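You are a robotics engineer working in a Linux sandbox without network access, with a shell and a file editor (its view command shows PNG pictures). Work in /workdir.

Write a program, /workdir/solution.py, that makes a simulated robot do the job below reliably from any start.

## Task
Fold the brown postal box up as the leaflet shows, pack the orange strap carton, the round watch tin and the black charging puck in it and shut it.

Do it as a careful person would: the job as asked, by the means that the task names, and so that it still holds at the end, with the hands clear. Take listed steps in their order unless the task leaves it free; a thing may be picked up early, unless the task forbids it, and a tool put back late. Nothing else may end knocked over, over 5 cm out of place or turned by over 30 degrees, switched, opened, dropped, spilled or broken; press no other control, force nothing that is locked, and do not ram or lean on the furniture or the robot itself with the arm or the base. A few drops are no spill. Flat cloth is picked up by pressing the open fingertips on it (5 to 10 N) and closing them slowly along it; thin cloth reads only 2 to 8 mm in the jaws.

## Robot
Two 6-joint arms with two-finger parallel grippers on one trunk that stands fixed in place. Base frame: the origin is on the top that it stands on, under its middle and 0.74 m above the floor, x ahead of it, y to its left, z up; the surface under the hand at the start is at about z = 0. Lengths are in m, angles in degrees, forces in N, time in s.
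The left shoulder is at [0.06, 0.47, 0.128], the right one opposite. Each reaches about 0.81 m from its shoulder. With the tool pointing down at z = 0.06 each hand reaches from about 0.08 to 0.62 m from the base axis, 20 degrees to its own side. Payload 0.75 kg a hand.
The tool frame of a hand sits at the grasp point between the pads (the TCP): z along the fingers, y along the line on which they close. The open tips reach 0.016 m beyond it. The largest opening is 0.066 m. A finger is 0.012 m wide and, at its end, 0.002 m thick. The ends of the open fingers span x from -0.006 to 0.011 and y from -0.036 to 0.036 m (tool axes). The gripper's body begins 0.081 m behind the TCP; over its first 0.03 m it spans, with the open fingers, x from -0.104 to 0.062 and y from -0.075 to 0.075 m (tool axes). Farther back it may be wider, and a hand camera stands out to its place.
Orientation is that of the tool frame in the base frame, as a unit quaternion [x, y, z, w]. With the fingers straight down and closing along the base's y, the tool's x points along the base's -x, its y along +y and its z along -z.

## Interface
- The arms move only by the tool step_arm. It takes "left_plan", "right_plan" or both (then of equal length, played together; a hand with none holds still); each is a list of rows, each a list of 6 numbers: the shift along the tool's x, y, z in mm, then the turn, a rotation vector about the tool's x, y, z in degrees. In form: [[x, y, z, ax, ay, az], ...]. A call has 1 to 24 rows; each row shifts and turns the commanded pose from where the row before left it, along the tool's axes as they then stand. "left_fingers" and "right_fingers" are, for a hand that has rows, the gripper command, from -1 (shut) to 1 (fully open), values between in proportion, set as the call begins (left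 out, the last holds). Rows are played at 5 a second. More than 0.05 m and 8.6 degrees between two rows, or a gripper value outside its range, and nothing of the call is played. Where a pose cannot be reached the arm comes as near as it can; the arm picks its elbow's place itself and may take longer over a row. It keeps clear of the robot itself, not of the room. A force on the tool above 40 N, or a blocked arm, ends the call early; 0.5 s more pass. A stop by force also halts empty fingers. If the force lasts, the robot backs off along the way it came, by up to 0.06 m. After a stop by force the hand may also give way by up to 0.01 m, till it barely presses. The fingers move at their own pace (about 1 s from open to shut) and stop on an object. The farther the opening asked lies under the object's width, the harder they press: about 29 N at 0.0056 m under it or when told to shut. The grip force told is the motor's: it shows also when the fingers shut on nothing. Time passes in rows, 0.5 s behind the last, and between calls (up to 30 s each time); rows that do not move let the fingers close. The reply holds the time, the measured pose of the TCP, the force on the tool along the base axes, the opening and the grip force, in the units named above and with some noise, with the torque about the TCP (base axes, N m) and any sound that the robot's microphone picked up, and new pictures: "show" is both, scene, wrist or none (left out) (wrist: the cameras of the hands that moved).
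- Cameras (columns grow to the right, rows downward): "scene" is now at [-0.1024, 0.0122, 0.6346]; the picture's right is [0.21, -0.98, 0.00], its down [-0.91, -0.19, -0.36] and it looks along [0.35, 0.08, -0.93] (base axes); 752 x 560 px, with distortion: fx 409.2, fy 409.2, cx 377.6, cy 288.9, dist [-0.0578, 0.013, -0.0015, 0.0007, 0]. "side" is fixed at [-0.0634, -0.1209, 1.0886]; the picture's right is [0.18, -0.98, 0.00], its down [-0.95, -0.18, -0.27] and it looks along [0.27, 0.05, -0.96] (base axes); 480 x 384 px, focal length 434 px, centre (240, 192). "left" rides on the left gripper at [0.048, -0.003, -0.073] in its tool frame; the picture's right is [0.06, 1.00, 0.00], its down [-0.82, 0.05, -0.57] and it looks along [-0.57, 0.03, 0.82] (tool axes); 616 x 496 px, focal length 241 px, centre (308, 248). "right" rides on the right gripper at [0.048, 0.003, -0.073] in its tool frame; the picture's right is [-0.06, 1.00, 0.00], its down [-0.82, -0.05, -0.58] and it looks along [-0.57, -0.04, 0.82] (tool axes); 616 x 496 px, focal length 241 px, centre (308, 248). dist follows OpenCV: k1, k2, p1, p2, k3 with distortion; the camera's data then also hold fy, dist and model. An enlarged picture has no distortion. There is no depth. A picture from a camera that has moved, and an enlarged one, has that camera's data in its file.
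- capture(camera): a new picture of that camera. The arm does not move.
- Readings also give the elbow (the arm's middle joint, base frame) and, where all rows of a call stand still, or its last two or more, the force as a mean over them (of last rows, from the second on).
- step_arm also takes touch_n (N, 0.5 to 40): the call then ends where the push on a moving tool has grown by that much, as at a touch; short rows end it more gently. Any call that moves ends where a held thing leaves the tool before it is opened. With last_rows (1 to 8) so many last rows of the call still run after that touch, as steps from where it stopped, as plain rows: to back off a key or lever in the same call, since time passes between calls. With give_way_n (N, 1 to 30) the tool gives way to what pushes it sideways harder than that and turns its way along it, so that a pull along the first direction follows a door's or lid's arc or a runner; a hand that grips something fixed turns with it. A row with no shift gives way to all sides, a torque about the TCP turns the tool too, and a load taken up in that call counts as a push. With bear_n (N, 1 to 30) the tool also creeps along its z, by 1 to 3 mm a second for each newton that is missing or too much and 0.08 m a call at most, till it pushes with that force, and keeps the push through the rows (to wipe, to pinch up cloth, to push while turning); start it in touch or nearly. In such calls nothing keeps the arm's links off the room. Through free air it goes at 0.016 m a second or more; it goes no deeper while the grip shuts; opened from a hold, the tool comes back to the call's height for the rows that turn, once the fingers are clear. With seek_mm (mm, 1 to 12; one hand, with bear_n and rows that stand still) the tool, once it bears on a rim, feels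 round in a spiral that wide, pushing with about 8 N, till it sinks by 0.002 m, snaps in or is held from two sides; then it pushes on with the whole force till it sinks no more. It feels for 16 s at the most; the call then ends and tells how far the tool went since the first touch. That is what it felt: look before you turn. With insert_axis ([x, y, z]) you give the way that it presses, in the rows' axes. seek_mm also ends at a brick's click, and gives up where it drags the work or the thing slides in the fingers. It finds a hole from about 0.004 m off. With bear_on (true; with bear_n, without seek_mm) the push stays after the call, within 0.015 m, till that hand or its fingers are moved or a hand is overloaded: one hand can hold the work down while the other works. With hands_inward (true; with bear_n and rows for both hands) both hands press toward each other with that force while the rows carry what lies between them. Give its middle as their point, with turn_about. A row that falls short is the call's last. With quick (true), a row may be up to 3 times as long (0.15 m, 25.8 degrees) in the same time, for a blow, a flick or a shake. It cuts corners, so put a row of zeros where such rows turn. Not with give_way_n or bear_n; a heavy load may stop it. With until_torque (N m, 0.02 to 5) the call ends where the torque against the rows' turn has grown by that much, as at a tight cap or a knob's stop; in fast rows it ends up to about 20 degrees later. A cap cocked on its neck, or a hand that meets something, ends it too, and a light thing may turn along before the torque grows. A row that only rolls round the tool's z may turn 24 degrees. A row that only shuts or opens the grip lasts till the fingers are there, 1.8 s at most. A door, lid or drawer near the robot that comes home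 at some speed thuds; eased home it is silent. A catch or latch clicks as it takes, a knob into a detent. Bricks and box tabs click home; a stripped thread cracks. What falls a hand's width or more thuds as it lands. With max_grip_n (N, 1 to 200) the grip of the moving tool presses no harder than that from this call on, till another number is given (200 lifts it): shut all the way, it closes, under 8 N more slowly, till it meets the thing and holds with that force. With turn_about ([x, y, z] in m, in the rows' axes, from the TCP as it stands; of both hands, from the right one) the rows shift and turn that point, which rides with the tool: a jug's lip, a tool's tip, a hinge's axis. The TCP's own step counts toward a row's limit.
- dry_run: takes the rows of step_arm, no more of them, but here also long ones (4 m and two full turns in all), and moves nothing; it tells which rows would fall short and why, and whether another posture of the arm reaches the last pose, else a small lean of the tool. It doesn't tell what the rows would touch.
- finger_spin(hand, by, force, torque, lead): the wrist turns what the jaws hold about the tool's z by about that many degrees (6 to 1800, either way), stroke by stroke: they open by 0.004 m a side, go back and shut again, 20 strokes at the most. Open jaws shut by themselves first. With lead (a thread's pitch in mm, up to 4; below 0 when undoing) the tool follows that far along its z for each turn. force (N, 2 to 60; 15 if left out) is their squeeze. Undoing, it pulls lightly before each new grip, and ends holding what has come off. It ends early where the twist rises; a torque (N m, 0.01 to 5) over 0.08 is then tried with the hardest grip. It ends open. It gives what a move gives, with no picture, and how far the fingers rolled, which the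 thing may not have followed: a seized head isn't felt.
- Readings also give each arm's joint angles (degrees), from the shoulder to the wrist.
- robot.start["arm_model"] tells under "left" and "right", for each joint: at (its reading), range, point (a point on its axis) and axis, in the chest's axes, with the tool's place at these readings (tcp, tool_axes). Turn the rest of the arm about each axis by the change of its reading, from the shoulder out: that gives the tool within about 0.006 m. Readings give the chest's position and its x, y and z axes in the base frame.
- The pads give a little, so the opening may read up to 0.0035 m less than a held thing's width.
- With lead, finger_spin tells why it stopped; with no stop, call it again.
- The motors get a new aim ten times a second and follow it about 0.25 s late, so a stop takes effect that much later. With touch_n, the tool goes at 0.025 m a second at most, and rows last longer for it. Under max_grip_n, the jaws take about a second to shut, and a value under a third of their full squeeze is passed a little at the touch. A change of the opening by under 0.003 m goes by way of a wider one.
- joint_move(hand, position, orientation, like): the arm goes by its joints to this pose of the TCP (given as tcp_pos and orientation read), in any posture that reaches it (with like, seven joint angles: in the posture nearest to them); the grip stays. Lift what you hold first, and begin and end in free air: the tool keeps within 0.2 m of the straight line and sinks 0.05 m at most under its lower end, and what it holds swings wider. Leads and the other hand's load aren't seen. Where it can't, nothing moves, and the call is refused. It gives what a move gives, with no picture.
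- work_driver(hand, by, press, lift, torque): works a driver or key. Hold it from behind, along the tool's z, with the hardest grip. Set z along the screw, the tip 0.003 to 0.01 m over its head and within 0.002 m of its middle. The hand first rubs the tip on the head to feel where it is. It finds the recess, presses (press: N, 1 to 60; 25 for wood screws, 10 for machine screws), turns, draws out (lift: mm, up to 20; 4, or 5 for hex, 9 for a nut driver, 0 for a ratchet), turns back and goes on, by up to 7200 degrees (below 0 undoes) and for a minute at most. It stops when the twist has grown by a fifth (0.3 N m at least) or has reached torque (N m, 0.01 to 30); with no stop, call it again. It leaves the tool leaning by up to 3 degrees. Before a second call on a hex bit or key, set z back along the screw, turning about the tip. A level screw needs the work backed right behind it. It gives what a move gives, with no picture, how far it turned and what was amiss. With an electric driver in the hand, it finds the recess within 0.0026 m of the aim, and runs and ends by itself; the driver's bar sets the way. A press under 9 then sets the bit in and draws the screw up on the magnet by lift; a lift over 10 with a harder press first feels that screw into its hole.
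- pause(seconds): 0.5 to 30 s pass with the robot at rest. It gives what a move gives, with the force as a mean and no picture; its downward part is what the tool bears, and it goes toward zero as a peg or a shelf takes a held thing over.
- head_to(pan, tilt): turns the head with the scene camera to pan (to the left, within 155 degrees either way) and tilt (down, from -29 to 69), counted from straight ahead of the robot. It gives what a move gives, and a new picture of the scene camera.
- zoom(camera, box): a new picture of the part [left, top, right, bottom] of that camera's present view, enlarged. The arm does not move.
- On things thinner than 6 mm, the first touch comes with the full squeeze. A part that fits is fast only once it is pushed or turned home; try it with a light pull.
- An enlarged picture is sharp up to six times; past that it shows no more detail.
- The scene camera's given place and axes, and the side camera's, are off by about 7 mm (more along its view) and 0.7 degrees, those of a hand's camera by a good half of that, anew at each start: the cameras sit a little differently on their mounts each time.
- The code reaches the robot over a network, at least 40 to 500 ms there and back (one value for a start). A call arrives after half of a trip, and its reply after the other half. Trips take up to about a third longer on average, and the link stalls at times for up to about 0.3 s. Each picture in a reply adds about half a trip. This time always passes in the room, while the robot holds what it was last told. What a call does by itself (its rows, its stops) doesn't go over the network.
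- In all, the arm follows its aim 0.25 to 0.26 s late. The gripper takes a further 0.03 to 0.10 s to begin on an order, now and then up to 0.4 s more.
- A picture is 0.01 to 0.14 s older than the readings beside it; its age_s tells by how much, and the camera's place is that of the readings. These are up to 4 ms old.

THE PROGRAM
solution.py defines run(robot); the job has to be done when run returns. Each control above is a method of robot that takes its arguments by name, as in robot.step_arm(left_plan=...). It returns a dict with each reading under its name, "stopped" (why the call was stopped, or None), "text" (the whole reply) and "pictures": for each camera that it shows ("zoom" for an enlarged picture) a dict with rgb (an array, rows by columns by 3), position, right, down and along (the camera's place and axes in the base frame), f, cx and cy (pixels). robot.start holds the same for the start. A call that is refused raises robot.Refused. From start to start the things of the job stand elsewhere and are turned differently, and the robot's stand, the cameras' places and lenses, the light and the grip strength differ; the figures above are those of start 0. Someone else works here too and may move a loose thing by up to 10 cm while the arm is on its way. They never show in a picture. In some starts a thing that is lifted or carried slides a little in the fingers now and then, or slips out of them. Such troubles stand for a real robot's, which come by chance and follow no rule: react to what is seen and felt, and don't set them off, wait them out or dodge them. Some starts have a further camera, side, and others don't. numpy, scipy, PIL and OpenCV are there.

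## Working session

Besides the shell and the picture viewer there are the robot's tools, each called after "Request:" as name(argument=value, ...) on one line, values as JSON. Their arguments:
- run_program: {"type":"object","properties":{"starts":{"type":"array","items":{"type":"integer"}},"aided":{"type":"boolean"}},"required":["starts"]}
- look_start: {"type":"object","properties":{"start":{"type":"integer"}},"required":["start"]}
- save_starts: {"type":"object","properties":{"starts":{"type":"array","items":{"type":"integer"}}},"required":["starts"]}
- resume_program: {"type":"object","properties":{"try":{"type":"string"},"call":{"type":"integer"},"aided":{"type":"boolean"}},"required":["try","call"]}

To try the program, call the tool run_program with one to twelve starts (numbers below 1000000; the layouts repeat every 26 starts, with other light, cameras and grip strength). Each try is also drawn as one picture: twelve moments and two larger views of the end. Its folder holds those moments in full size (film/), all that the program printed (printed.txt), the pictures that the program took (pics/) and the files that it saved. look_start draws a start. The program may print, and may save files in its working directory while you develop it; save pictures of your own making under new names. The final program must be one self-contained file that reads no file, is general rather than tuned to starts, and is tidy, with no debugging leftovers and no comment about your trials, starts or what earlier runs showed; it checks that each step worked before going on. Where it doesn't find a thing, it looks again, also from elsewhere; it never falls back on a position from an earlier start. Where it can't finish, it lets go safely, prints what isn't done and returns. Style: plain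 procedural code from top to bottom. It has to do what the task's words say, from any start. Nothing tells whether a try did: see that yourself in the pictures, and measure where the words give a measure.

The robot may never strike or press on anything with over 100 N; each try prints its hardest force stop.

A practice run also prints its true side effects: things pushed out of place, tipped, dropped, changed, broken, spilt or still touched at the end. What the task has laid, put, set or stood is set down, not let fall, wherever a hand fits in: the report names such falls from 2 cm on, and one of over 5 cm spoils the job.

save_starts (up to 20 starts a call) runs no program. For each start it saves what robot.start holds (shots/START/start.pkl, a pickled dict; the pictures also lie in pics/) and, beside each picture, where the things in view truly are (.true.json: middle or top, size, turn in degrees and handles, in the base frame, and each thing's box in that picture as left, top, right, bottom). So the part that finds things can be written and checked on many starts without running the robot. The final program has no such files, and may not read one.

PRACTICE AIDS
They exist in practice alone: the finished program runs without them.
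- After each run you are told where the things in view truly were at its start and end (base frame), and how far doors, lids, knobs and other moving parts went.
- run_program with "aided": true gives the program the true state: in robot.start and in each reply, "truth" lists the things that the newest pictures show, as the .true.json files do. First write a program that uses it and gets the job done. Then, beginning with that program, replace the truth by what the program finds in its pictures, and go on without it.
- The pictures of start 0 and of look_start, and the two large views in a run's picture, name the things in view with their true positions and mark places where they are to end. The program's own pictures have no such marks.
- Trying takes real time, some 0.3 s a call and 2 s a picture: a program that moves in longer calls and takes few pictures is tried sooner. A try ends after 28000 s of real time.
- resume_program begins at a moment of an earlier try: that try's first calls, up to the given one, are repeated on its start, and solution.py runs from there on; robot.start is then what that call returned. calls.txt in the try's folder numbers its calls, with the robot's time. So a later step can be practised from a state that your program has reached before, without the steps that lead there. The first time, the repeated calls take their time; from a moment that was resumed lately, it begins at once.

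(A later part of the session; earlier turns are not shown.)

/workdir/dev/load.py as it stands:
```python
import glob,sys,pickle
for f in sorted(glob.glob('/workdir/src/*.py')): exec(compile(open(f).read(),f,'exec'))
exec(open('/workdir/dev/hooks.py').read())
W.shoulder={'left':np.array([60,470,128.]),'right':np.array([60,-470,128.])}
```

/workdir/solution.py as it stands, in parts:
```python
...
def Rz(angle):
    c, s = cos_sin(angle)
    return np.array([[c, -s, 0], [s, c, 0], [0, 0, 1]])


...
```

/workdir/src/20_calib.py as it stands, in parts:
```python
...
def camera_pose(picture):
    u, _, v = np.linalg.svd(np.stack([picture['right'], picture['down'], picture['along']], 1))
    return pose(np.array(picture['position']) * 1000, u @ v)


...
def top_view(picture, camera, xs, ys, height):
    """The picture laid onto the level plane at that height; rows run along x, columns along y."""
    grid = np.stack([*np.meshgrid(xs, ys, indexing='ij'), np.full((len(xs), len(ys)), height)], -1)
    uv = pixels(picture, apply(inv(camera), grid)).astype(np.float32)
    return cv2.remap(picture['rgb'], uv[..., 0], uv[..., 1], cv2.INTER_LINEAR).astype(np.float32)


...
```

```bash
cd /workdir; cat dev/hooks.py; cat build.py; cat exp.py; cat dev/dry.py
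```

```text
# ======== dev hooks
import pickle, time, base64, zlib, traceback
np.set_printoptions(precision=1, suppress=True, linewidth=190)
DEV=SimpleNamespace(fake=False,trace=True,n=0,pics=[],log=[],shots=[])
class Proxy:
    def __init__(s,r): s._r=r
    def __getattr__(s,k):
        v=getattr(s._r,k)
        if k in ('start','Refused'): return v
        def f(**kw):
            DEV.n+=1; r=v(**kw)
            if k in ('step_arm','pause') and hasattr(W,'arm'): DEV.log.append(dict(n=DEV.n,r={a:b for a,b in r.items() if a not in ('pictures','truth')},arm={h:dict(cmd=a.command.copy(),q=a.q.copy(),way=a.way.copy(),bias=a.bias.copy(),offset=a.offset,goal=a.goal) for h,a in W.arm.items()}))
            if 'text' in r and any(w in r['text'] for w in ('click','thud','crack','sound')): print('   SOUND',[l for l in r['text'].split('\n') if any(w in l for w in ('click','thud','crack','sound'))])
            return r
        return f
SHORT={'left side':'L','right side':'R','left front ear':'Lf','right front ear':'Rf','left back ear':'Lb','right back ear':'Rb','front wall':'F','wall top':'T','inner wall':'I','back wall':'B','lid':'lid','lid flap':'flap','left lid wing':'Lw','right lid wing':'Rw'}
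def truth(r,setB=False):
    if 'truth' not in r: return ''
    t={x['name']:x for x in r['truth']}; b=t.get('brown postal box'); s=''
    if b:
        B=flat_pose(b['centre'][0]*1000,b['centre'][1]*1000,b['yaw'])
        if not hasattr(W,'gauge'): W.gauge=W.box@inv(B)
        B=W.gauge@B; D=inv(W.box)@B
        if setB: W.box=B
        s='dbox %.0f,%.0f,%.0f%s '%(D[0,3],D[1,3],yaw_of(D),' TILT %s z%s'%(b['tilt'],b['centre'][2]) if b['tilt'] else '')
    return s+' '.join('%s=%.0f'%(v,t['brown postal box '+k]['now']) for k,v in SHORT.items() if 'brown postal box '+k in t and abs(t['brown postal box '+k]['now'])>.9)
def keep(im,tag):
    im=im[:,:,::-1].copy(); cv2.putText(im,tag,(10,30),0,1,(0,0,255),2); DEV.pics.append(im)
def peek(tag='',c=(0,0,20),w=110,setB=False,show=True):
    if DEV.fake: return
    u,v=pixels(W.scene,apply(inv(W.head)@W.box,c)); w=w*W.scene['f']/400
    z=W.robot.zoom(camera='scene',box=[int(u-w),int(v-w*.75),int(u+w),int(v+w*.75)])
    print('   #',tag,truth(z,setB))
    DEV.shots.append(dict(tag=tag,p=z['pictures']['zoom'],cam=W.head,truth=z.get('truth'),box=W.box,reply={k:v for k,v in W.reply.items() if k!='pictures'},tools={h:true_pose(h) for h in HANDS}))
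    if show: keep(z['pictures']['zoom']['rgb'],tag)
    return z
def tr(tag='',setB=False): peek(tag,setB=setB,show=False)
def hpeek(h,tag='',box=None):
    if DEV.fake: return
    z=W.robot.zoom(camera=h,box=box) if box else W.robot.capture(camera=h)
    p=z['pictures']['zoom' if box else h]; print('   #',tag,truth(z)); keep(p['rgb'],tag)
    DEV.shots.append(dict(tag=tag,p=p,cam=true_pose(h)@W.arm[h].mount,truth=z.get('truth'),box=W.box,tools={h:true_pose(h) for h in HANDS},reply={k:v for k,v in W.reply.items() if k!='pictures'}))
def tell(h,tag=''):
    g=W.arm[h].goal; T=true_pose(h)
    print(tag,h[0],W.reply['time'],'want',apply(inv(W.box)@g.T,g.point),'miss',miss(h),W.box[:3,:3].T@rotvec(T[:3,:3]@g.T[:3,:3].T),'F',W.box[:3,:3].T@W.reply[h+'_wrist_force'],'w %.1f g %.1f'%(opening(h),W.reply[h+'_finger_force']))
NAMES={'left side':('side',-1),'right side':('side',1),'left front ear':('front ear',-1),'right front ear':('front ear',1),'left back ear':('back ear',-1),'right back ear':('back ear',1),'front wall':'front','wall top':'top','inner wall':'inner','back wall':'back','lid':'lid','lid flap':'flap','left lid wing':('wing',-1),'right lid wing':('wing',1)}
def angs(a): return ' '.join('%s=%.0f'%(SHORT[k],a[v]) for k,v in NAMES.items() if abs(a.get(v,0))>1.5)
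def get_truth(show=None):
    """merged truth from a few zooms"""
    t={}; first=None
    for c,w in (((0,50,20),250),((0,-100,20),60),((0,210,40),70),((0,60,20),70),((60,-80,20),35),((-60,-80,20),35),((0,-120,30),30)):
        u,v=pixels(W.scene,apply(inv(W.head)@W.box,c)); w=w*W.scene['f']/400
        z=W.robot.zoom(camera='scene',box=[int(max(0,u-w)),int(max(0,v-w*.75)),int(min(752,u+w)),int(min(560,v+w*.75))])
        first=first or z
        t.update({x['name']:x for x in z.get('truth',[])})
        if all('brown postal box '+k in t for k in NAMES) and 'brown postal box' in t: break
    a={v:t['brown postal box '+k]['now'] for k,v in NAMES.items() if 'brown postal box '+k in t}
    b=t.get('brown postal box'); B=None
    if b:
        B=flat_pose(b['centre'][0]*1000,b['centre'][1]*1000,b['yaw'])
        if not hasattr(W,'gauge'): W.gauge=W.box@inv(B)
        B=W.gauge@B
    return B,a,t,first
def tlook(tag='',show=True):
    if DEV.fake: return
    B,a,t,z=get_truth(); D=inv(W.box)@B
    DEV.shots.append(dict(tag=tag,p=z['pictures']['zoom'],cam=W.head,tbox=B,tang=dict(a),box=W.box,ang=dict(W.angle),tools={h:true_pose(h) for h in HANDS},truth=t))
    W.box=B; W.angle.update(a); b=t['brown postal box']
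    print('LOOK',tag,W.reply['time'],'box %.0f,%.0f,%.0f moved %.0f,%.0f,%.0f'%(*B[:2,3],yaw_of(B)%360,*D[:2,3],yaw_of(D)),angs(a),'TILT %s'%b['tilt'] if b['tilt'] else '')
    if show: keep(z['pictures']['zoom']['rgb'],tag)
look=tlook
def trace(h,tag,show=False):
    if DEV.fake or not DEV.trace: return
    z=W.robot.capture(camera=h)
    print(' ',tag,'miss',miss(h),'w %.0f'%opening(h),truth(z))
    if show: keep(z['pictures'][h]['rgb'],tag)
def sheet(name='sheet.jpg',cols=3,w=520):
    a=[cv2.resize(x,(w,w*3//4),interpolation=cv2.INTER_AREA) for x in DEV.pics]
    while len(a)%cols: a.append(a[0]*0)
    if a: cv2.imwrite(name,np.vstack([np.hstack(a[i:i+cols]) for i in range(0,len(a),cols)]))
def mark(name):
    if DEV.fake: return
    W.reply=W.robot.pause(seconds=.5)
    d={k:v for k,v in vars(W).items() if k not in ('robot','reply')}
    if 'scene' in d: d['scene']=dict(d['scene'],rgb=np.zeros_like(d['scene']['rgb']))
    pickle.dump((DEV.n,d),open(f'state_{name}.pkl','wb')); print('== mark',name,'call',DEV.n,'t',W.reply['time'])
def dev_run(robot,main):
    try:
        robot=Proxy(robot)
        if STATE:
            DEV.n,d=pickle.loads(zlib.decompress(base64.b64decode(STATE))); vars(W).update(d); W.robot=robot; W.reply=robot.start
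        main(robot)
    except Exception: print(traceback.format_exc()[-900:])
    finally:
        sheet(); pickle.dump(DEV.shots,open('shots.pkl','wb')); pickle.dump(DEV.log,open('log.pkl','wb'))
        print('.\n'*0)

def dry(**k):
    if DEV.fake:
        for n,v in k.items(): W.angle[NAMES[{b:a for a,b in SHORT.items()}[n]]]=v
def st(h,name,tag):
    if DEV.fake or not DEV.trace: return 0
    z=W.robot.capture(camera=h); t={x['name']:x for x in z.get('truth',[])}; k='brown postal box '+{b:a for a,b in NAMES.items()}[name]
    a=t[k]['now'] if k in t else None
    F=W.box@HINGES[name]; T=inv(F)@true_pose(h); w=opening(h); p=sorted([apply(T,(3.5,s*w/2,16)) for s in (-1,1)],key=lambda p:p[0])
    print('  ',tag,'a',a,'phi %.1f'%np.degrees(np.arctan2(-T[0,2],-T[2,2])),'Fz',W.reply[h+'_wrist_force'][2],'in',p[1],'out',p[0][::2],'w %.1f g %.1f'%(w,W.reply[h+'_finger_force']),' '.join(x for x in truth(z).split() if x[0] not in 'LR'))
    return a
"""build.py exp.py [state.pkl]  -> solution.py (dev);  build.py final -> clean"""
import sys,glob,base64,zlib,pickle
src=''.join(open(f).read() for f in sorted(glob.glob('src/*.py')))
if sys.argv[1]=='final': out=src.rstrip()+'\n'
else:
    st=''
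    if len(sys.argv)>2:
        raw=open(sys.argv[2],'rb').read(); st=base64.b64encode(zlib.compress(raw)).decode(); print('resume call',pickle.loads(raw)[0])
    out=src+open('dev/hooks.py').read()+f'\nSTATE={st!r}\n'+open(sys.argv[1]).read()+'\ndef run(robot): dev_run(robot,main)\n'
compile(out,'s','exec'); open('solution.py','w').write(out)
def main(robot):
    shut_lid(); look('shut'); W.robot.pause(seconds=20); look('later'); mark('shut')
"""python3 dev/dry.py state.pkl : run exp.py's main with a fake robot; report limits and clearances per source line"""
exec(open('/workdir/dev/load.py').read())
import inspect
from scipy.spatial import cKDTree
DEV.fake=True
n,d=pickle.load(open(sys.argv[1],'rb')); vars(W).update(d)
for h in HANDS: W.arm[h].bias[:]=0
def boxpts(x,y,z,g=8):
    ax=[np.linspace(a,b,max(2,int((b-a)/g)+1)) for a,b in (x,y,z)]; P=np.stack(np.meshgrid(*ax,indexing='ij'),-1); m=np.ones(P.shape[:3],bool); m[1:-1,1:-1,1:-1]=False; return P[m]
FIX=np.vstack([boxpts((-35,35),(-55,55),(-111,-78)),boxpts((-35,35),(-42,42),(-200,-111)),boxpts((35,62),(-18,18),(-95,-65)),boxpts((-104,-61),(-21,21),(-125,-85)),boxpts((-61,-35),(-15,15),(-125,-100))])
def fingers(w):
    return np.vstack([boxpts((-1.6-.17*d,8.7+.17*d),sorted((s*w/2,s*(w/2+2+.4*d))),(16-d,16-d+.01),5) for d in np.arange(0,95,5) for s in (-1,1)])
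WID={h:66 for h in HANDS}; LOG={}
def cloud(h):
    a=W.arm[h]; T,p,_=chain(h,a.q+a.offset); f=apply(T,fingers(WID[h])); b=apply(T,FIX)
    return f,b,p
def panel_pts():
    out=[]
    for k,(_,_,_,o) in PANELS.items():
        o=np.array(o); g=np.stack(np.meshgrid(np.arange(o[:,0].min(),o[:,0].max()+1,6),np.arange(o[:,1].min(),o[:,1].max()+1,6)),-1).reshape(-1,2)
        g=np.array([p for p in g if cv2.pointPolygonTest(o.astype(np.float32),tuple(map(float,p)),True)>-1]); 
        out.append((k,np.c_[g,np.full(len(g),1.5)]))
    return out
PP=panel_pts()
_nr=next_row; CNT=[0]
def next_row(h,goal):
    q0=W.arm[h].q.copy(); r=_nr(h,goal); a=W.arm[h]; CNT[0]+=1
    fr=[f for f in inspect.stack(0)[1:12] if f.function not in ('go','<dictcomp>','<listcomp>','settle','<module>')]
    key=(h,' < '.join('%s:%d'%(f.function,f.lineno) for f in fr[:3]))
    f,b,p=cloud(h); o=[x for x in HANDS if x!=h][0]; f2,b2,p2=cloud(o); al=np.vstack([f,b])
    lo=np.array([-175,-104,2,-175,-105,-175]);hi=np.array([175,70,178,175,126,175])
    card=np.vstack([apply(W.box@folded(k,W.angle),g) for k,g in PP])
    v=dict(lim=np.minimum(a.q-lo,hi-a.q).min(),sing=abs(a.q[4]),jump=-abs(a.q-q0).max()/r[1],ik=-np.linalg.norm(forward(h,a.q+a.offset)[:3,3]-goal.T[:3,3]),table=b[:,2].min(),
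      hands=cKDTree(np.vstack([f2,b2])).query(al[::2])[0].min(),leaf=((312+al[:,2]*.577-al[:,0])*.866)[abs(al[:,1])<330].min(initial=999),
      post=(np.hypot(al[:,0]+al[:,2]*.16,al[:,1])-35).min(),trunk=np.linalg.norm(al+goal.force*[2.5,2.5,1]-[0,0,57],axis=1).min()-65,tray=(al[:,2]-24)[al[:,1]>150].min(initial=999),card=cKDTree(card).query(b)[0].min(),base=min((np.hypot(*(al[al[:,2]<150][:,:2]-W.shoulder[x][:2]).T)-75).min(initial=999) for x in HANDS))
    L=LOG.setdefault(key,dict(v))
    for k in v: L[k]=min(L[k],v[k])
    L['q']=a.q.copy()
    return r
class Fake:
    class Refused(Exception): pass
    t=0
    def rep(s):
        r={'stopped':None,'time':round(s.t,1),'text':''}
        for h in HANDS:
            q=W.arm[h].q; T=forward(h,q); sg=-1 if h=='left' else 1
            r.update({h+'_tcp_pos':T[:3,3]/1000,h+'_orientation':Rotation.from_matrix(T[:3,:3]).as_quat(),h+'_joint angles':[sg*q[0],q[1],0,q[2],sg*q[3],q[4],sg*q[5]],h+'_width':WID[h]/1000,h+'_wrist_force':np.zeros(3),h+'_finger_force':0})
        return r
    def step_arm(s,**k): s.t+=.8+.2*len(k.get('left_plan') or k['right_plan']); return s.rep()
    def joint_move(s,**k): s.t+=.8; return s.rep()
    def pause(s,seconds): s.t+=seconds; return s.rep()
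_go=go
def go(paths,*a,grip=None,**k):
    for h,w in (grip or {}).items():
        if w>WID[h] or not k.get('max_grip_n',200)<100: WID[h]=w
        else: WID[h]=w+22
    return _go(paths,*a,grip=grip,**k)
W.robot=Fake(); W.reply=W.robot.rep()
exec(compile(open(sys.argv[2] if len(sys.argv)>2 else '/workdir/exp.py').read(),'exp','exec'))
try: main(W.robot)
except Exception: print(traceback.format_exc()[-700:])
TH=dict(lim=6,sing=21,jump=-14,ik=-.5,table=12,hands=18,leaf=10,post=6,card=8,base=25,trunk=8,tray=10)
for (h,k),L in LOG.items():
    bad={a:round(float(L[a])) for a in TH if L[a]<TH[a]}
    if bad: print(h[0],k,bad,L['q'].round().astype(int).tolist())
print('time',W.robot.t)
```

```bash
cd /workdir; cp -r src /tmp/src_bak_0130; mkdir -p bak; cp -r src bak/src_0130; cat dev/load.py; ls shots | tr '\n' ' '; ls shots/0 shots/0/pics; python3 - <<'E'
import pickle
L=pickle.load(open('dev/layouts.pkl','rb'))
k=list(L)[0]; print(type(L),k); 
import pprint
pprint.pprint({n:v for n,v in L[k].items() if 'postal box ' not in n},width=200)
E
```

```text
import glob,sys,pickle
for f in sorted(glob.glob('/workdir/src/*.py')): exec(compile(open(f).read(),f,'exec'))
exec(open('/workdir/dev/hooks.py').read())
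W.shoulder={'left':np.array([60,470,128.]),'right':np.array([60,-470,128.])}
0 1 10 11 12 13 14 15 16 17 18 19 2 20 21 22 23 24 25 3 4 5 6 7 8 9 shots/0:
pics
start.pkl

shots/0/pics:
000_left.json
000_left.png
000_left.true.json
000_right.json
000_right.png
000_right.true.json
000_scene.json
000_scene.png
000_scene.true.json
000_side.json
000_side.png
000_side.true.json
<class 'dict'> 0
{'black charging puck': {'centre': [0.179, 0.275, 0.013], 'foot_top_z': [0.004, 0.021], 'name': 'black charging puck', 'size': [0.042, 0.042, 0.017], 'tilt': 0, 'yaw': 108.0},
 'brown postal box': {'centre': [0.195, -0.045, 0.002], 'foot_top_z': [0.0, 0.003], 'name': 'brown postal box', 'size': [0.173, 0.143, 0.003], 'tilt': 0, 'yaw': 164.0},
 'goods tray': {'box': [144, 0, 302, 62], 'centre': [0.11, 0.253, 0.006], 'foot_top_z': [0.0, 0.012], 'name': 'goods tray', 'size': [0.15, 0.26, 0.012], 'tilt': 0, 'yaw': 108.0},
 'orange strap carton': {'centre': [0.11, 0.253, 0.013], 'foot_top_z': [0.004, 0.022], 'name': 'orange strap carton', 'size': [0.092, 0.026, 0.018], 'tilt': 0, 'yaw': 111.0},
 'round watch tin': {'centre': [0.038, 0.229, 0.014], 'foot_top_z': [0.004, 0.024], 'name': 'round watch tin', 'size': [0.055, 0.055, 0.02], 'tilt': 0, 'yaw': 108.0}}
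```

```bash
cd /workdir; python3 - <<'E'
import pickle,cv2,numpy as np,glob
ims=[]
for s in (0,2,6,9,16,20):
    d=pickle.load(open(f'shots/{s}/start.pkl','rb'))
    h='right' if s==6 else 'left'
    im=d['pictures'][h]['rgb'][:,:,::-1].copy(); cv2.putText(im,str(s),(10,30),0,1,(0,0,255),2); ims.append(im)
cv2.imwrite('v/hands.jpg',np.vstack([np.hstack(ims[:3]),np.hstack(ims[3:])]))
E
```

```text
(no output)
```

View /workdir/v/hands.jpg

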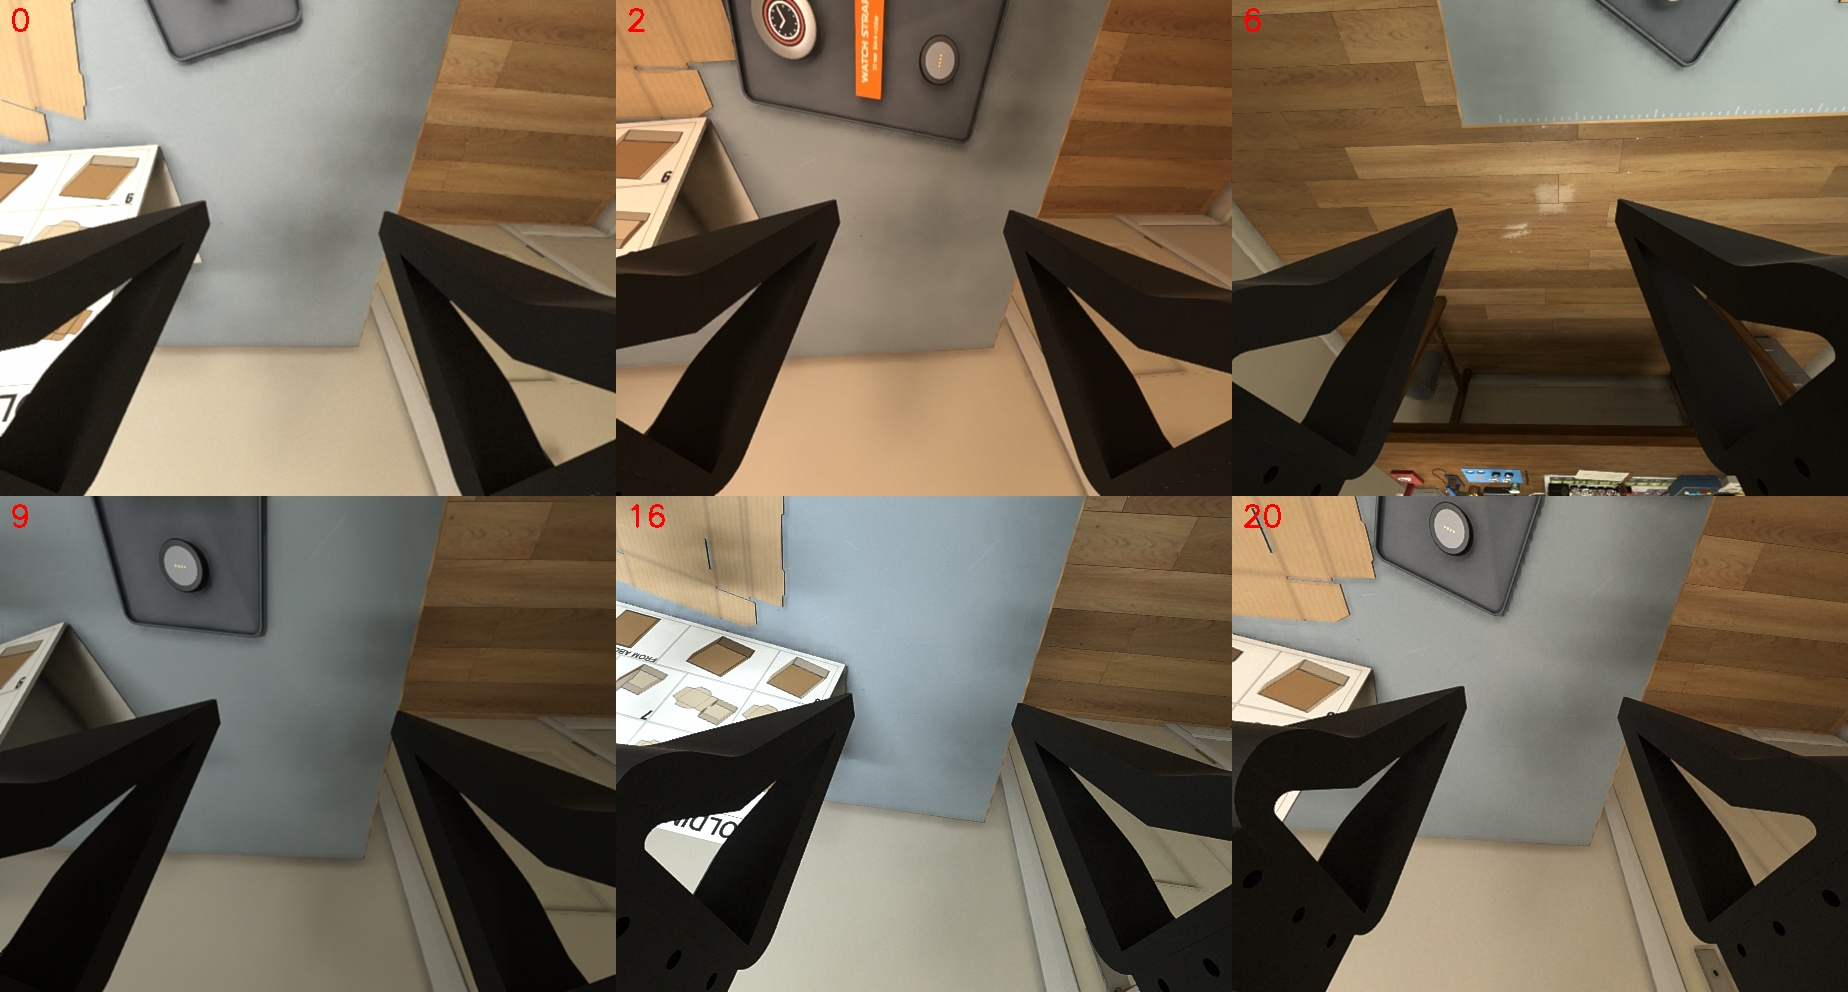

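```bash
cd /workdir; cat > dev/t5.py <<'E'
exec(open('/workdir/dev/load.py').read())
L=pickle.load(open('dev/layouts.pkl','rb'))
print(L[0].keys())
ims=[]
for s,c in ((2,'left'),(2,'scene'),(9,'scene'),(16,'scene'),(6,'scene'),(13,'scene')):
    p=pickle.load(open(f'shots/{s}/start.pkl','rb'))['pictures'][c]
    t=np.array(L[s]['orange strap carton']['centre'])*1000
    v=top_view(p,camera_pose(p),np.arange(-140,140,.5)+t[0],np.arange(-140,140,.5)+t[1],22)
    ims.append(v[::-1,::-1,::-1])
cv2.imwrite('v/tops.jpg',np.vstack([np.hstack(ims[:3]),np.hstack(ims[3:])]))
for s in L:
    lf=[v for k,v in L[s].items() if 'leaflet' in k]
    print(s,[(np.array(l['centre'])*1000,l['yaw'],np.array(l['size'])*1000) for l in lf],[np.array(L[s][k]['centre'][:2])*1000 for k in ('round watch tin','black charging puck') if k in L[s]])
E
python3 dev/t5.py
```

```text
dict_keys(['brown postal box', 'orange strap carton', 'brown postal box inside', 'round watch tin', 'black charging puck', 'brown postal box left lid wing', 'goods tray', 'brown postal box lid flap', 'brown postal box left back ear', 'brown postal box inner wall', 'brown postal box lid', 'brown postal box wall top', 'brown postal box front wall', 'brown postal box left front ear', 'brown postal box right front ear', 'postal box leaflet'])
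0 [(array([464., -16., 133.]), -83.0, array([420., 193., 265.]))] [array([ 38., 229.]), array([179., 275.])]
1 [(array([465.,  42., 133.]), -90.0, array([420., 193., 265.]))] [array([137., 172.]), array([134., 320.])]
2 [(array([415., -57., 133.]), -84.0, array([420., 193., 265.]))] [array([214., 254.]), array([235., 400.])]
3 [(array([ 416., -119.,  133.]), -92.0, array([420., 193., 265.]))] [array([257., 308.]), array([113., 273.])]
4 [(array([437., -87., 133.]), -93.0, array([420., 193., 265.]))] [array([323., 417.]), array([313., 269.])]
5 [(array([ 442., -115.,  133.]), -75.0, array([420., 193., 265.]))] [array([291., 238.]), array([238., 376.])]
6 [] [array([ 224., -290.]), array([  95., -218.])]
7 [(array([ 442., -120.,  133.]), -84.0, array([420., 193., 265.]))] [array([244., 194.]), array([226., 341.])]
8 [] [array([240., 241.]), array([232., 389.])]
9 [(array([479., -45., 133.]), -74.0, array([420., 193., 265.]))] [array([131., 299.]), array([279., 286.])]
10 [(array([408., -66., 133.]), -90.0, array([420., 193., 265.]))] [array([209., 318.]), array([ 86., 235.])]
11 [] [array([ 76., 236.]), array([217., 280.])]
12 [(array([426.,   8., 133.]), -86.0, array([420., 193., 265.]))] [array([190., 289.]), array([ 44., 264.])]
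13 [] [array([110., 208.]), array([215., 313.])]
14 [] [array([165., 299.]), array([310., 326.])]
15 [(array([483., -93., 133.]), -99.0, array([420., 193., 265.]))] [array([247., 230.]), array([101., 254.])]
16 [(array([471.,  -5., 133.]), -100.0, array([420., 193., 265.]))] [array([ 52., 334.]), array([ 74., 188.])]
17 [(array([ 442., -124.,  133.]), -95.0, array([420., 193., 265.]))] [array([367., 258.]), array([222., 287.])]
18 [(array([464., -79., 133.]), -106.0, array([420., 193., 265.]))] [array([205., 278.]), array([ 67., 225.])]
19 [(array([492.,  17., 133.]), -91.0, array([420., 193., 265.]))] [array([215., 322.]), array([197., 175.])]
20 [(array([434., -97., 133.]), -100.0, array([420., 193., 265.]))] [array([ 75., 307.]), array([215., 259.])]
21 [(array([ 461., -103.,  133.]), -93.0, array([420., 193., 265.]))] [array([ 53., 258.]), array([198., 232.])]
22 [] [array([ 80., 296.]), array([228., 309.])]
23 [(array([441., -57., 133.]), -82.0, array([420., 193., 265.]))] [array([246., 406.]), array([308., 272.])]
24 [(array([474., -91., 133.]), -85.0, array([420., 193., 265.]))] [array([213., 244.]), array([361., 233.])]
25 [(array([486.,  41., 133.]), -92.0, array([420., 193., 265.]))] [array([276., 279.]), array([276., 427.])][ WARN:0@0.487] global loadsave.cpp:1063 imwrite_ Unsupported depth image for selected encoder is fallbacked to CV_8U.
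```

View /workdir/v/tops.jpg

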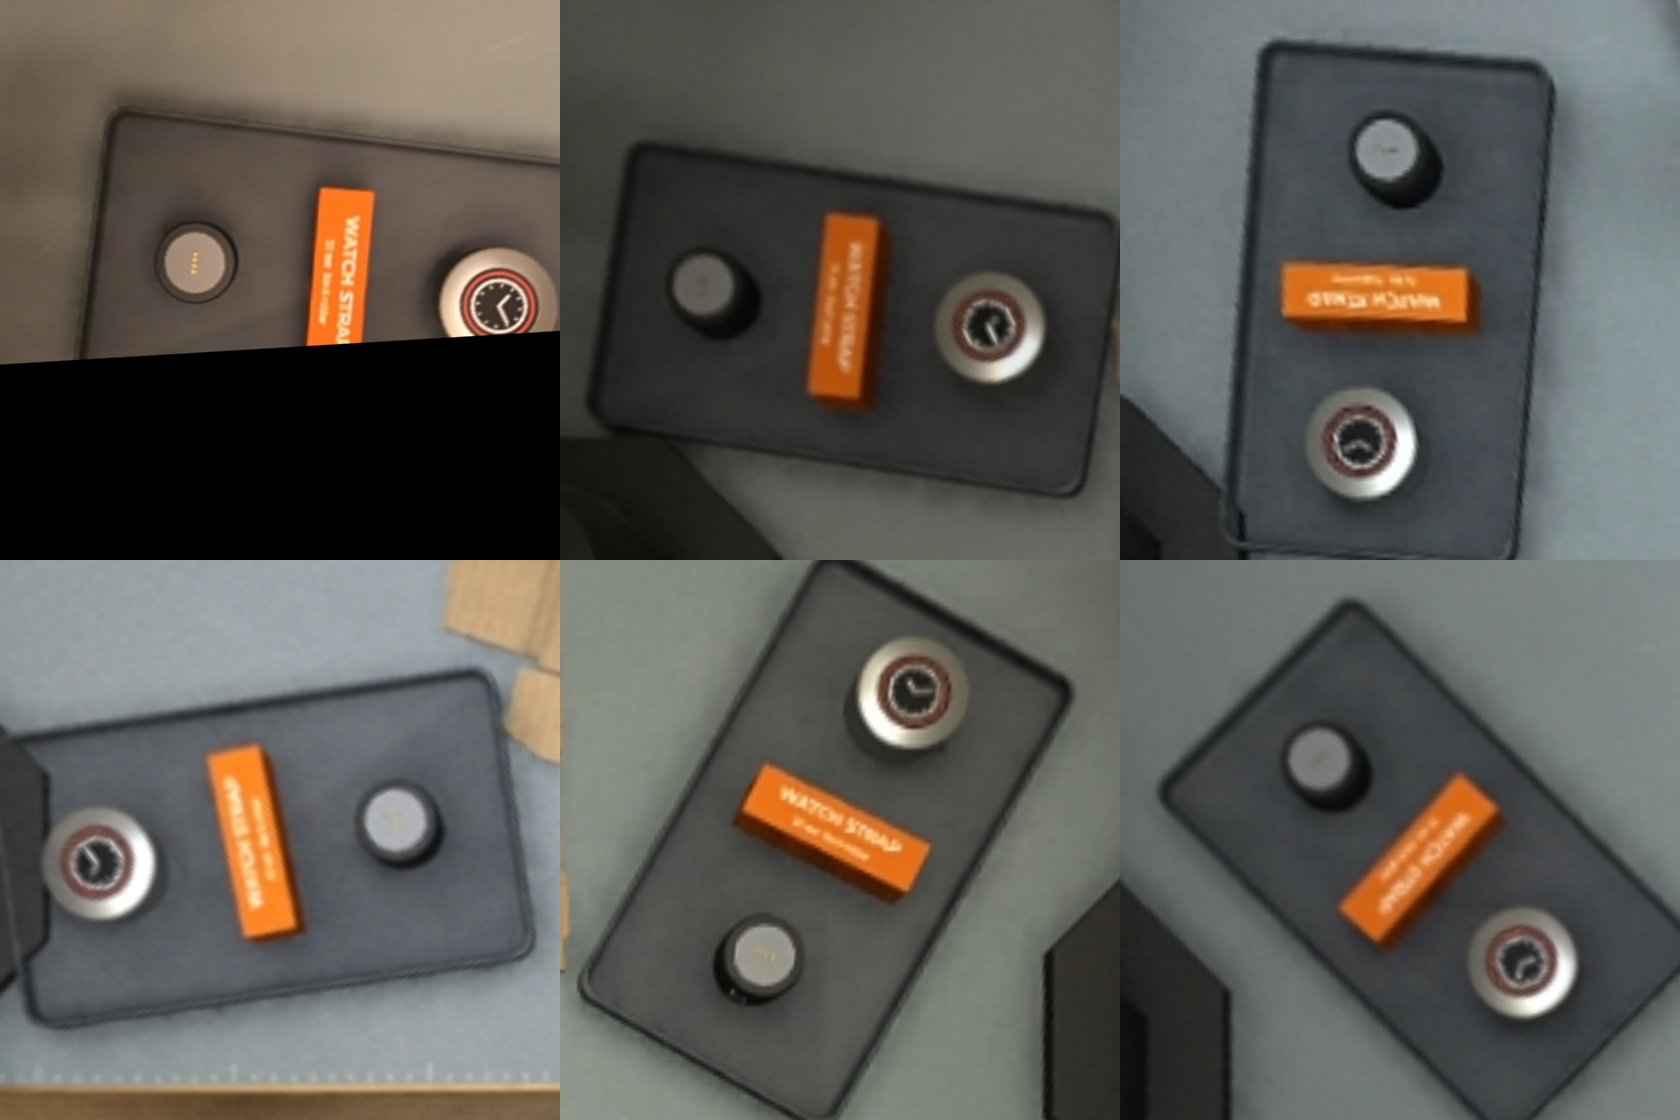

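```bash
cd /workdir; cat > src/50_pack.py <<'E'


# ---------------------------------------------------------------- packing

# each good's length, width and height, and its place across the box, counted toward the robot
GOODS = {'strap carton': (92, 26, 18, 5.5), 'watch tin': (55, 55, 20, -42), 'charging puck': (42, 42, 17, 47.5)}
TRAY = 4    # height of the tray's floor
LEAN = -12  # tilt of the hand that carries a good


def top_face(name, yaw, cell):
    """A pattern of the good's top in the top view, and the mask within which it counts."""
    reach = np.arange(-52 // cell, 52 // cell + 1) * cell
    x, y = np.moveaxis(np.stack(np.meshgrid(reach, reach, indexing='ij'), -1) @ Rz(yaw)[:2, :2], -1, 0)
    radius = np.hypot(x, y)
    if name == 'strap carton':
        outside = np.maximum(abs(x) - 46, abs(y) - 13)
        pattern, mask = np.interp(outside, (-1.5, 1.5), (1, 0)), outside < 6
    elif name == 'watch tin':
        pattern, mask = np.interp(radius, (10, 13, 17, 20), (0, .4, .4, 1)), radius < 25
    else:
        pattern, mask = np.interp(radius, (14.5, 17), (1, 0)), radius < 20.5
    return pattern.astype(np.float32), mask.astype(np.float32)


def match_good(name, picture, camera, middle, reach, cell, yaws, floor):
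    """The best match for a good's top within reach of that point: its score, x, y and yaw."""
    xs, ys = (np.arange(m - r - 52, m + r + 52, cell) for m, r in zip(middle, reach))
    view = top_view(picture, camera, xs, ys, floor + GOODS[name][2])
    red, green, blue = np.moveaxis(view, -1, 0)
    feature = np.maximum(red - .8 * green - .6 * blue, 0) if name == 'strap carton' else np.log(green + 15)
    feature += np.indices(feature.shape).sum(0) % 2 * (6 if name == 'strap carton' else .12)
    best = (0, *middle, 0)
    for yaw in yaws if name == 'strap carton' else [0]:
        pattern, mask = top_face(name, yaw, cell)
        score = np.nan_to_num(cv2.matchTemplate(feature, pattern, cv2.TM_CCOEFF_NORMED, mask=mask))
        i, j = np.unravel_index(score.argmax(), score.shape)
        best = max(best, (score[i, j], xs[i + len(mask) // 2], ys[j + len(mask) // 2], yaw))
    return best
E
cat > dev/t_goods.py <<'E'
exec(open('/workdir/dev/load.py').read())
L=pickle.load(open('dev/layouts.pkl','rb'))
T={'strap carton':'orange strap carton','watch tin':'round watch tin','charging puck':'black charging puck'}
for s in sorted(L):
    p=pickle.load(open(f'shots/{s}/start.pkl','rb'))['pictures']['scene']; cam=camera_pose(p); o=''; t0=time.time()
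    for n in GOODS:
        sc,x,y,yaw=match_good(n,p,cam,(200,0),(260,500),2,range(0,180,6),4)
        sc2,x,y,yaw=match_good(n,p,cam,(x,y),(8,8),.5,np.arange(yaw-5,yaw+5.1),4)
        t=L[s][T[n]]; d=np.array([x,y])-np.array(t['centre'][:2])*1000
        sc3=match_good(n,p,cam,(200,(-200 if y>0 else 200)),(260,300),2,range(0,180,6),4)[0]
        o+=' | %.2f %.2f other %.2f d %4.0f %4.0f'%(sc,sc2,sc3,*d)+(' yaw %3.0f'%((yaw-t['yaw']+90)%180-90) if n=='strap carton' else '')
    print('%2d'%s,o,'%.1fs'%(time.time()-t0))
E
python3 dev/t_goods.py
```

```text
 0  | 0.67 0.68 other 0.52 d  -16   -2 yaw  -1 | 0.73 0.75 other 0.57 d  -13    1 | 0.93 0.95 other 0.48 d  -17   -2 1.5s
 1  | 0.85 0.86 other 0.47 d   -3    4 yaw   0 | 0.75 0.75 other 0.65 d   -0    6 | 0.94 0.96 other 0.51 d   -0    4 1.5s
 2  | 0.86 0.86 other 0.50 d  -15   -2 yaw   0 | 0.66 0.66 other 0.57 d -163  235 | 0.94 0.96 other 0.57 d  -12   -2 1.5s
 3  | 0.80 0.80 other 0.52 d    1   -4 yaw   0 | 0.71 0.73 other 0.58 d    4   -2 | 0.96 0.97 other 0.53 d    2   -3 1.5s
 4  | 0.82 0.83 other 0.55 d   -2    8 yaw   0 | 0.73 0.74 other 0.56 d   -0   10 | 0.96 0.97 other 0.47 d   -1    9 1.5s
 5  | 0.88 0.88 other 0.49 d  -13  -14 yaw   0 | 0.72 0.73 other 0.59 d  -10  -10 | 0.92 0.94 other 0.53 d  -10  -14 1.6s
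 6  | 0.76 0.79 other 0.52 d    5    2 yaw   0 | 0.73 0.74 other 0.54 d    7    0 | 0.95 0.97 other 0.49 d    6    2 1.6s
 7  | 0.71 0.72 other 0.58 d    0    2 yaw   1 | 0.75 0.76 other 0.64 d    2    3 | 0.94 0.96 other 0.56 d    2    4 1.6s
 8  | 0.84 0.84 other 0.49 d   -8  -12 yaw   0 | 0.72 0.72 other 0.57 d   -6   -8 | 0.94 0.95 other 0.50 d   -6  -13 1.6s
 9  | 0.73 0.76 other 0.36 d   -8   11 yaw   0 | 0.73 0.74 other 0.61 d   -6   12 | 0.94 0.96 other 0.52 d   -7   13 1.6s
10  | 0.80 0.82 other 0.52 d   -9    1 yaw   1 | 0.73 0.74 other 0.63 d   -6    4 | 0.94 0.97 other 0.57 d   -7    2 1.6s
11  | 0.78 0.79 other 0.50 d   -3   -3 yaw   0 | 0.72 0.74 other 0.58 d   -1   -2 | 0.94 0.96 other 0.47 d   -0   -2 1.6s
12  | 0.83 0.85 other 0.52 d   -8   -8 yaw   0 | 0.71 0.72 other 0.57 d   -8   -6 | 0.95 0.96 other 0.55 d   -6   -6 1.6s
13  | 0.82 0.82 other 0.46 d  -10  -10 yaw   0 | 0.68 0.70 other 0.57 d   -7   -7 | 0.93 0.95 other 0.50 d  -10  -10 1.6s
14  | 0.80 0.80 other 0.43 d    2  -11 yaw  -1 | 0.75 0.75 other 0.59 d    5   -8 | 0.95 0.96 other 0.48 d    4  -10 1.6s
15  | 0.74 0.75 other 0.52 d    6   -9 yaw   0 | 0.74 0.74 other 0.58 d    7   -6 | 0.93 0.95 other 0.49 d   10   -6 1.6s
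16  | 0.70 0.70 other 0.46 d   -2   12 yaw   1 | 0.67 0.69 other 0.58 d   -1   16 | 0.92 0.97 other 0.54 d   -1   13 1.6s
17  | 0.64 0.64 other 0.39 d  -14   -6 yaw   2 | 0.75 0.76 other 0.62 d   -4   -4 | 0.95 0.96 other 0.53 d   -4   -3 1.5s
18  | 0.78 0.78 other 0.55 d   -6    4 yaw   0 | 0.76 0.76 other 0.57 d   -5    6 | 0.91 0.96 other 0.47 d   -4    6 1.5s
19  | 0.79 0.81 other 0.53 d   -2    2 yaw  -1 | 0.70 0.70 other 0.58 d    0    4 | 0.96 0.97 other 0.59 d   -2    4 1.6s
20  | 0.85 0.86 other 0.54 d    8   -2 yaw  -1 | 0.72 0.71 other 0.58 d    1  179 | 0.93 0.94 other 0.49 d   10   -2 1.6s
21  | 0.61 0.62 other 0.58 d  264 -490 yaw  77 | 0.73 0.74 other 0.59 d  -14   10 | 0.93 0.97 other 0.50 d  -11    9 1.6s
22  | 0.79 0.80 other 0.56 d   14   -4 yaw  -1 | 0.67 0.69 other 0.59 d   15   -1 | 0.93 0.96 other 0.50 d   16   -2 1.6s
23  | 0.79 0.82 other 0.55 d   10    2 yaw   0 | 0.70 0.71 other 0.58 d   12    7 | 0.93 0.96 other 0.47 d   12    2 1.6s
24  | 0.78 0.80 other 0.56 d   -8    4 yaw   0 | 0.70 0.71 other 0.60 d   -5    4 | 0.94 0.96 other 0.51 d   -8    4 1.6s
25  | 0.76 0.79 other 0.47 d    6   -6 yaw   0 | 0.70 0.72 other 0.55 d    9   -4 | 0.95 0.96 other 0.48 d    8   -6 1.6s
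```

```bash
cd /workdir; cat > dev/t5.py <<'E'
exec(open('/workdir/dev/load.py').read())
L=pickle.load(open('dev/layouts.pkl','rb'))
np.set_printoptions(precision=0)
for s,c in ((2,'left'),(9,'scene'),(16,'scene')):
    p=pickle.load(open(f'shots/{s}/start.pkl','rb'))['pictures'][c]; cam=camera_pose(p)
    t=np.array(L[s]['round watch tin']['centre'])*1000
    sc,x,y,_=match_good('watch tin',p,cam,t[:2],(20,20),.5,[0],4)
    r=np.arange(-32,32.1,.5); v=top_view(p,cam,r+x,r+y,24); R=np.hypot(*np.meshgrid(r,r)); ok=v.sum(2)>0
    pr=np.array([v[(abs(R-k)<.5)&ok].mean(0) for k in range(1,31)])
    print(s,c,sc); print(pr.T)
E
python3 dev/t5.py
```

```text
2 left 0.32362098
[[ 86.  86.  84.  82.  80.  79.  78.  78.  78.  78.  79.  85.  93. 100. 105. 109. 113. 116. 120. 122. 125. 123. 118. 119. 120. 118. 117. 121. 123. 125.]
 [ 75.  74.  73.  71.  69.  68.  68.  67.  67.  67.  67.  72.  79.  85.  90.  93.  97. 100. 103. 106. 109. 106. 100.  98.  98.  97.  96. 100. 100. 100.]
 [ 68.  67.  66.  63.  61.  61.  60.  59.  59.  59.  59.  63.  69.  74.  78.  81.  85.  88.  91.  93.  96.  93.  88.  86.  86.  84.  84.  88.  87.  84.]]
9 scene 0.73829144
[[ 78.  65.  60.  54.  45.  41.  39.  36.  42.  64. 100. 126. 124. 104.  89.  84.  86. 102. 130. 150. 157. 156. 154. 153. 151. 144. 129. 104.  80.  63.]
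 [ 81.  68.  62.  56.  47.  43.  41.  38.  43.  64.  97. 119. 111.  84.  65.  60.  65.  87. 121. 147. 157. 158. 157. 157. 155. 148. 133. 109.  84.  68.]
 [ 80.  67.  61.  56.  46.  42.  40.  37.  42.  63.  95. 116. 107.  80.  61.  56.  61.  83. 117. 143. 153. 153. 152. 152. 151. 145. 131. 108.  85.  69.]]
16 scene 0.68589884
[[133. 107.  85.  70.  62.  56.  51.  52.  64.  88. 122. 150. 150. 129. 114. 111. 114. 129. 151. 168. 174. 174. 172. 171. 168. 161. 146. 122.  97.  78.]
 [132. 106.  85.  70.  62.  56.  52.  52.  63.  86. 116. 140. 132. 104.  83.  78.  85. 106. 137. 159. 170. 172. 171. 170. 167. 161. 146. 122.  97.  79.]
 [132. 106.  84.  70.  62.  56.  51.  52.  62.  84. 114. 137. 129. 100.  79.  74.  81. 102. 132. 155. 166. 167. 166. 165. 163. 158. 143. 120.  97.  80.]]
```

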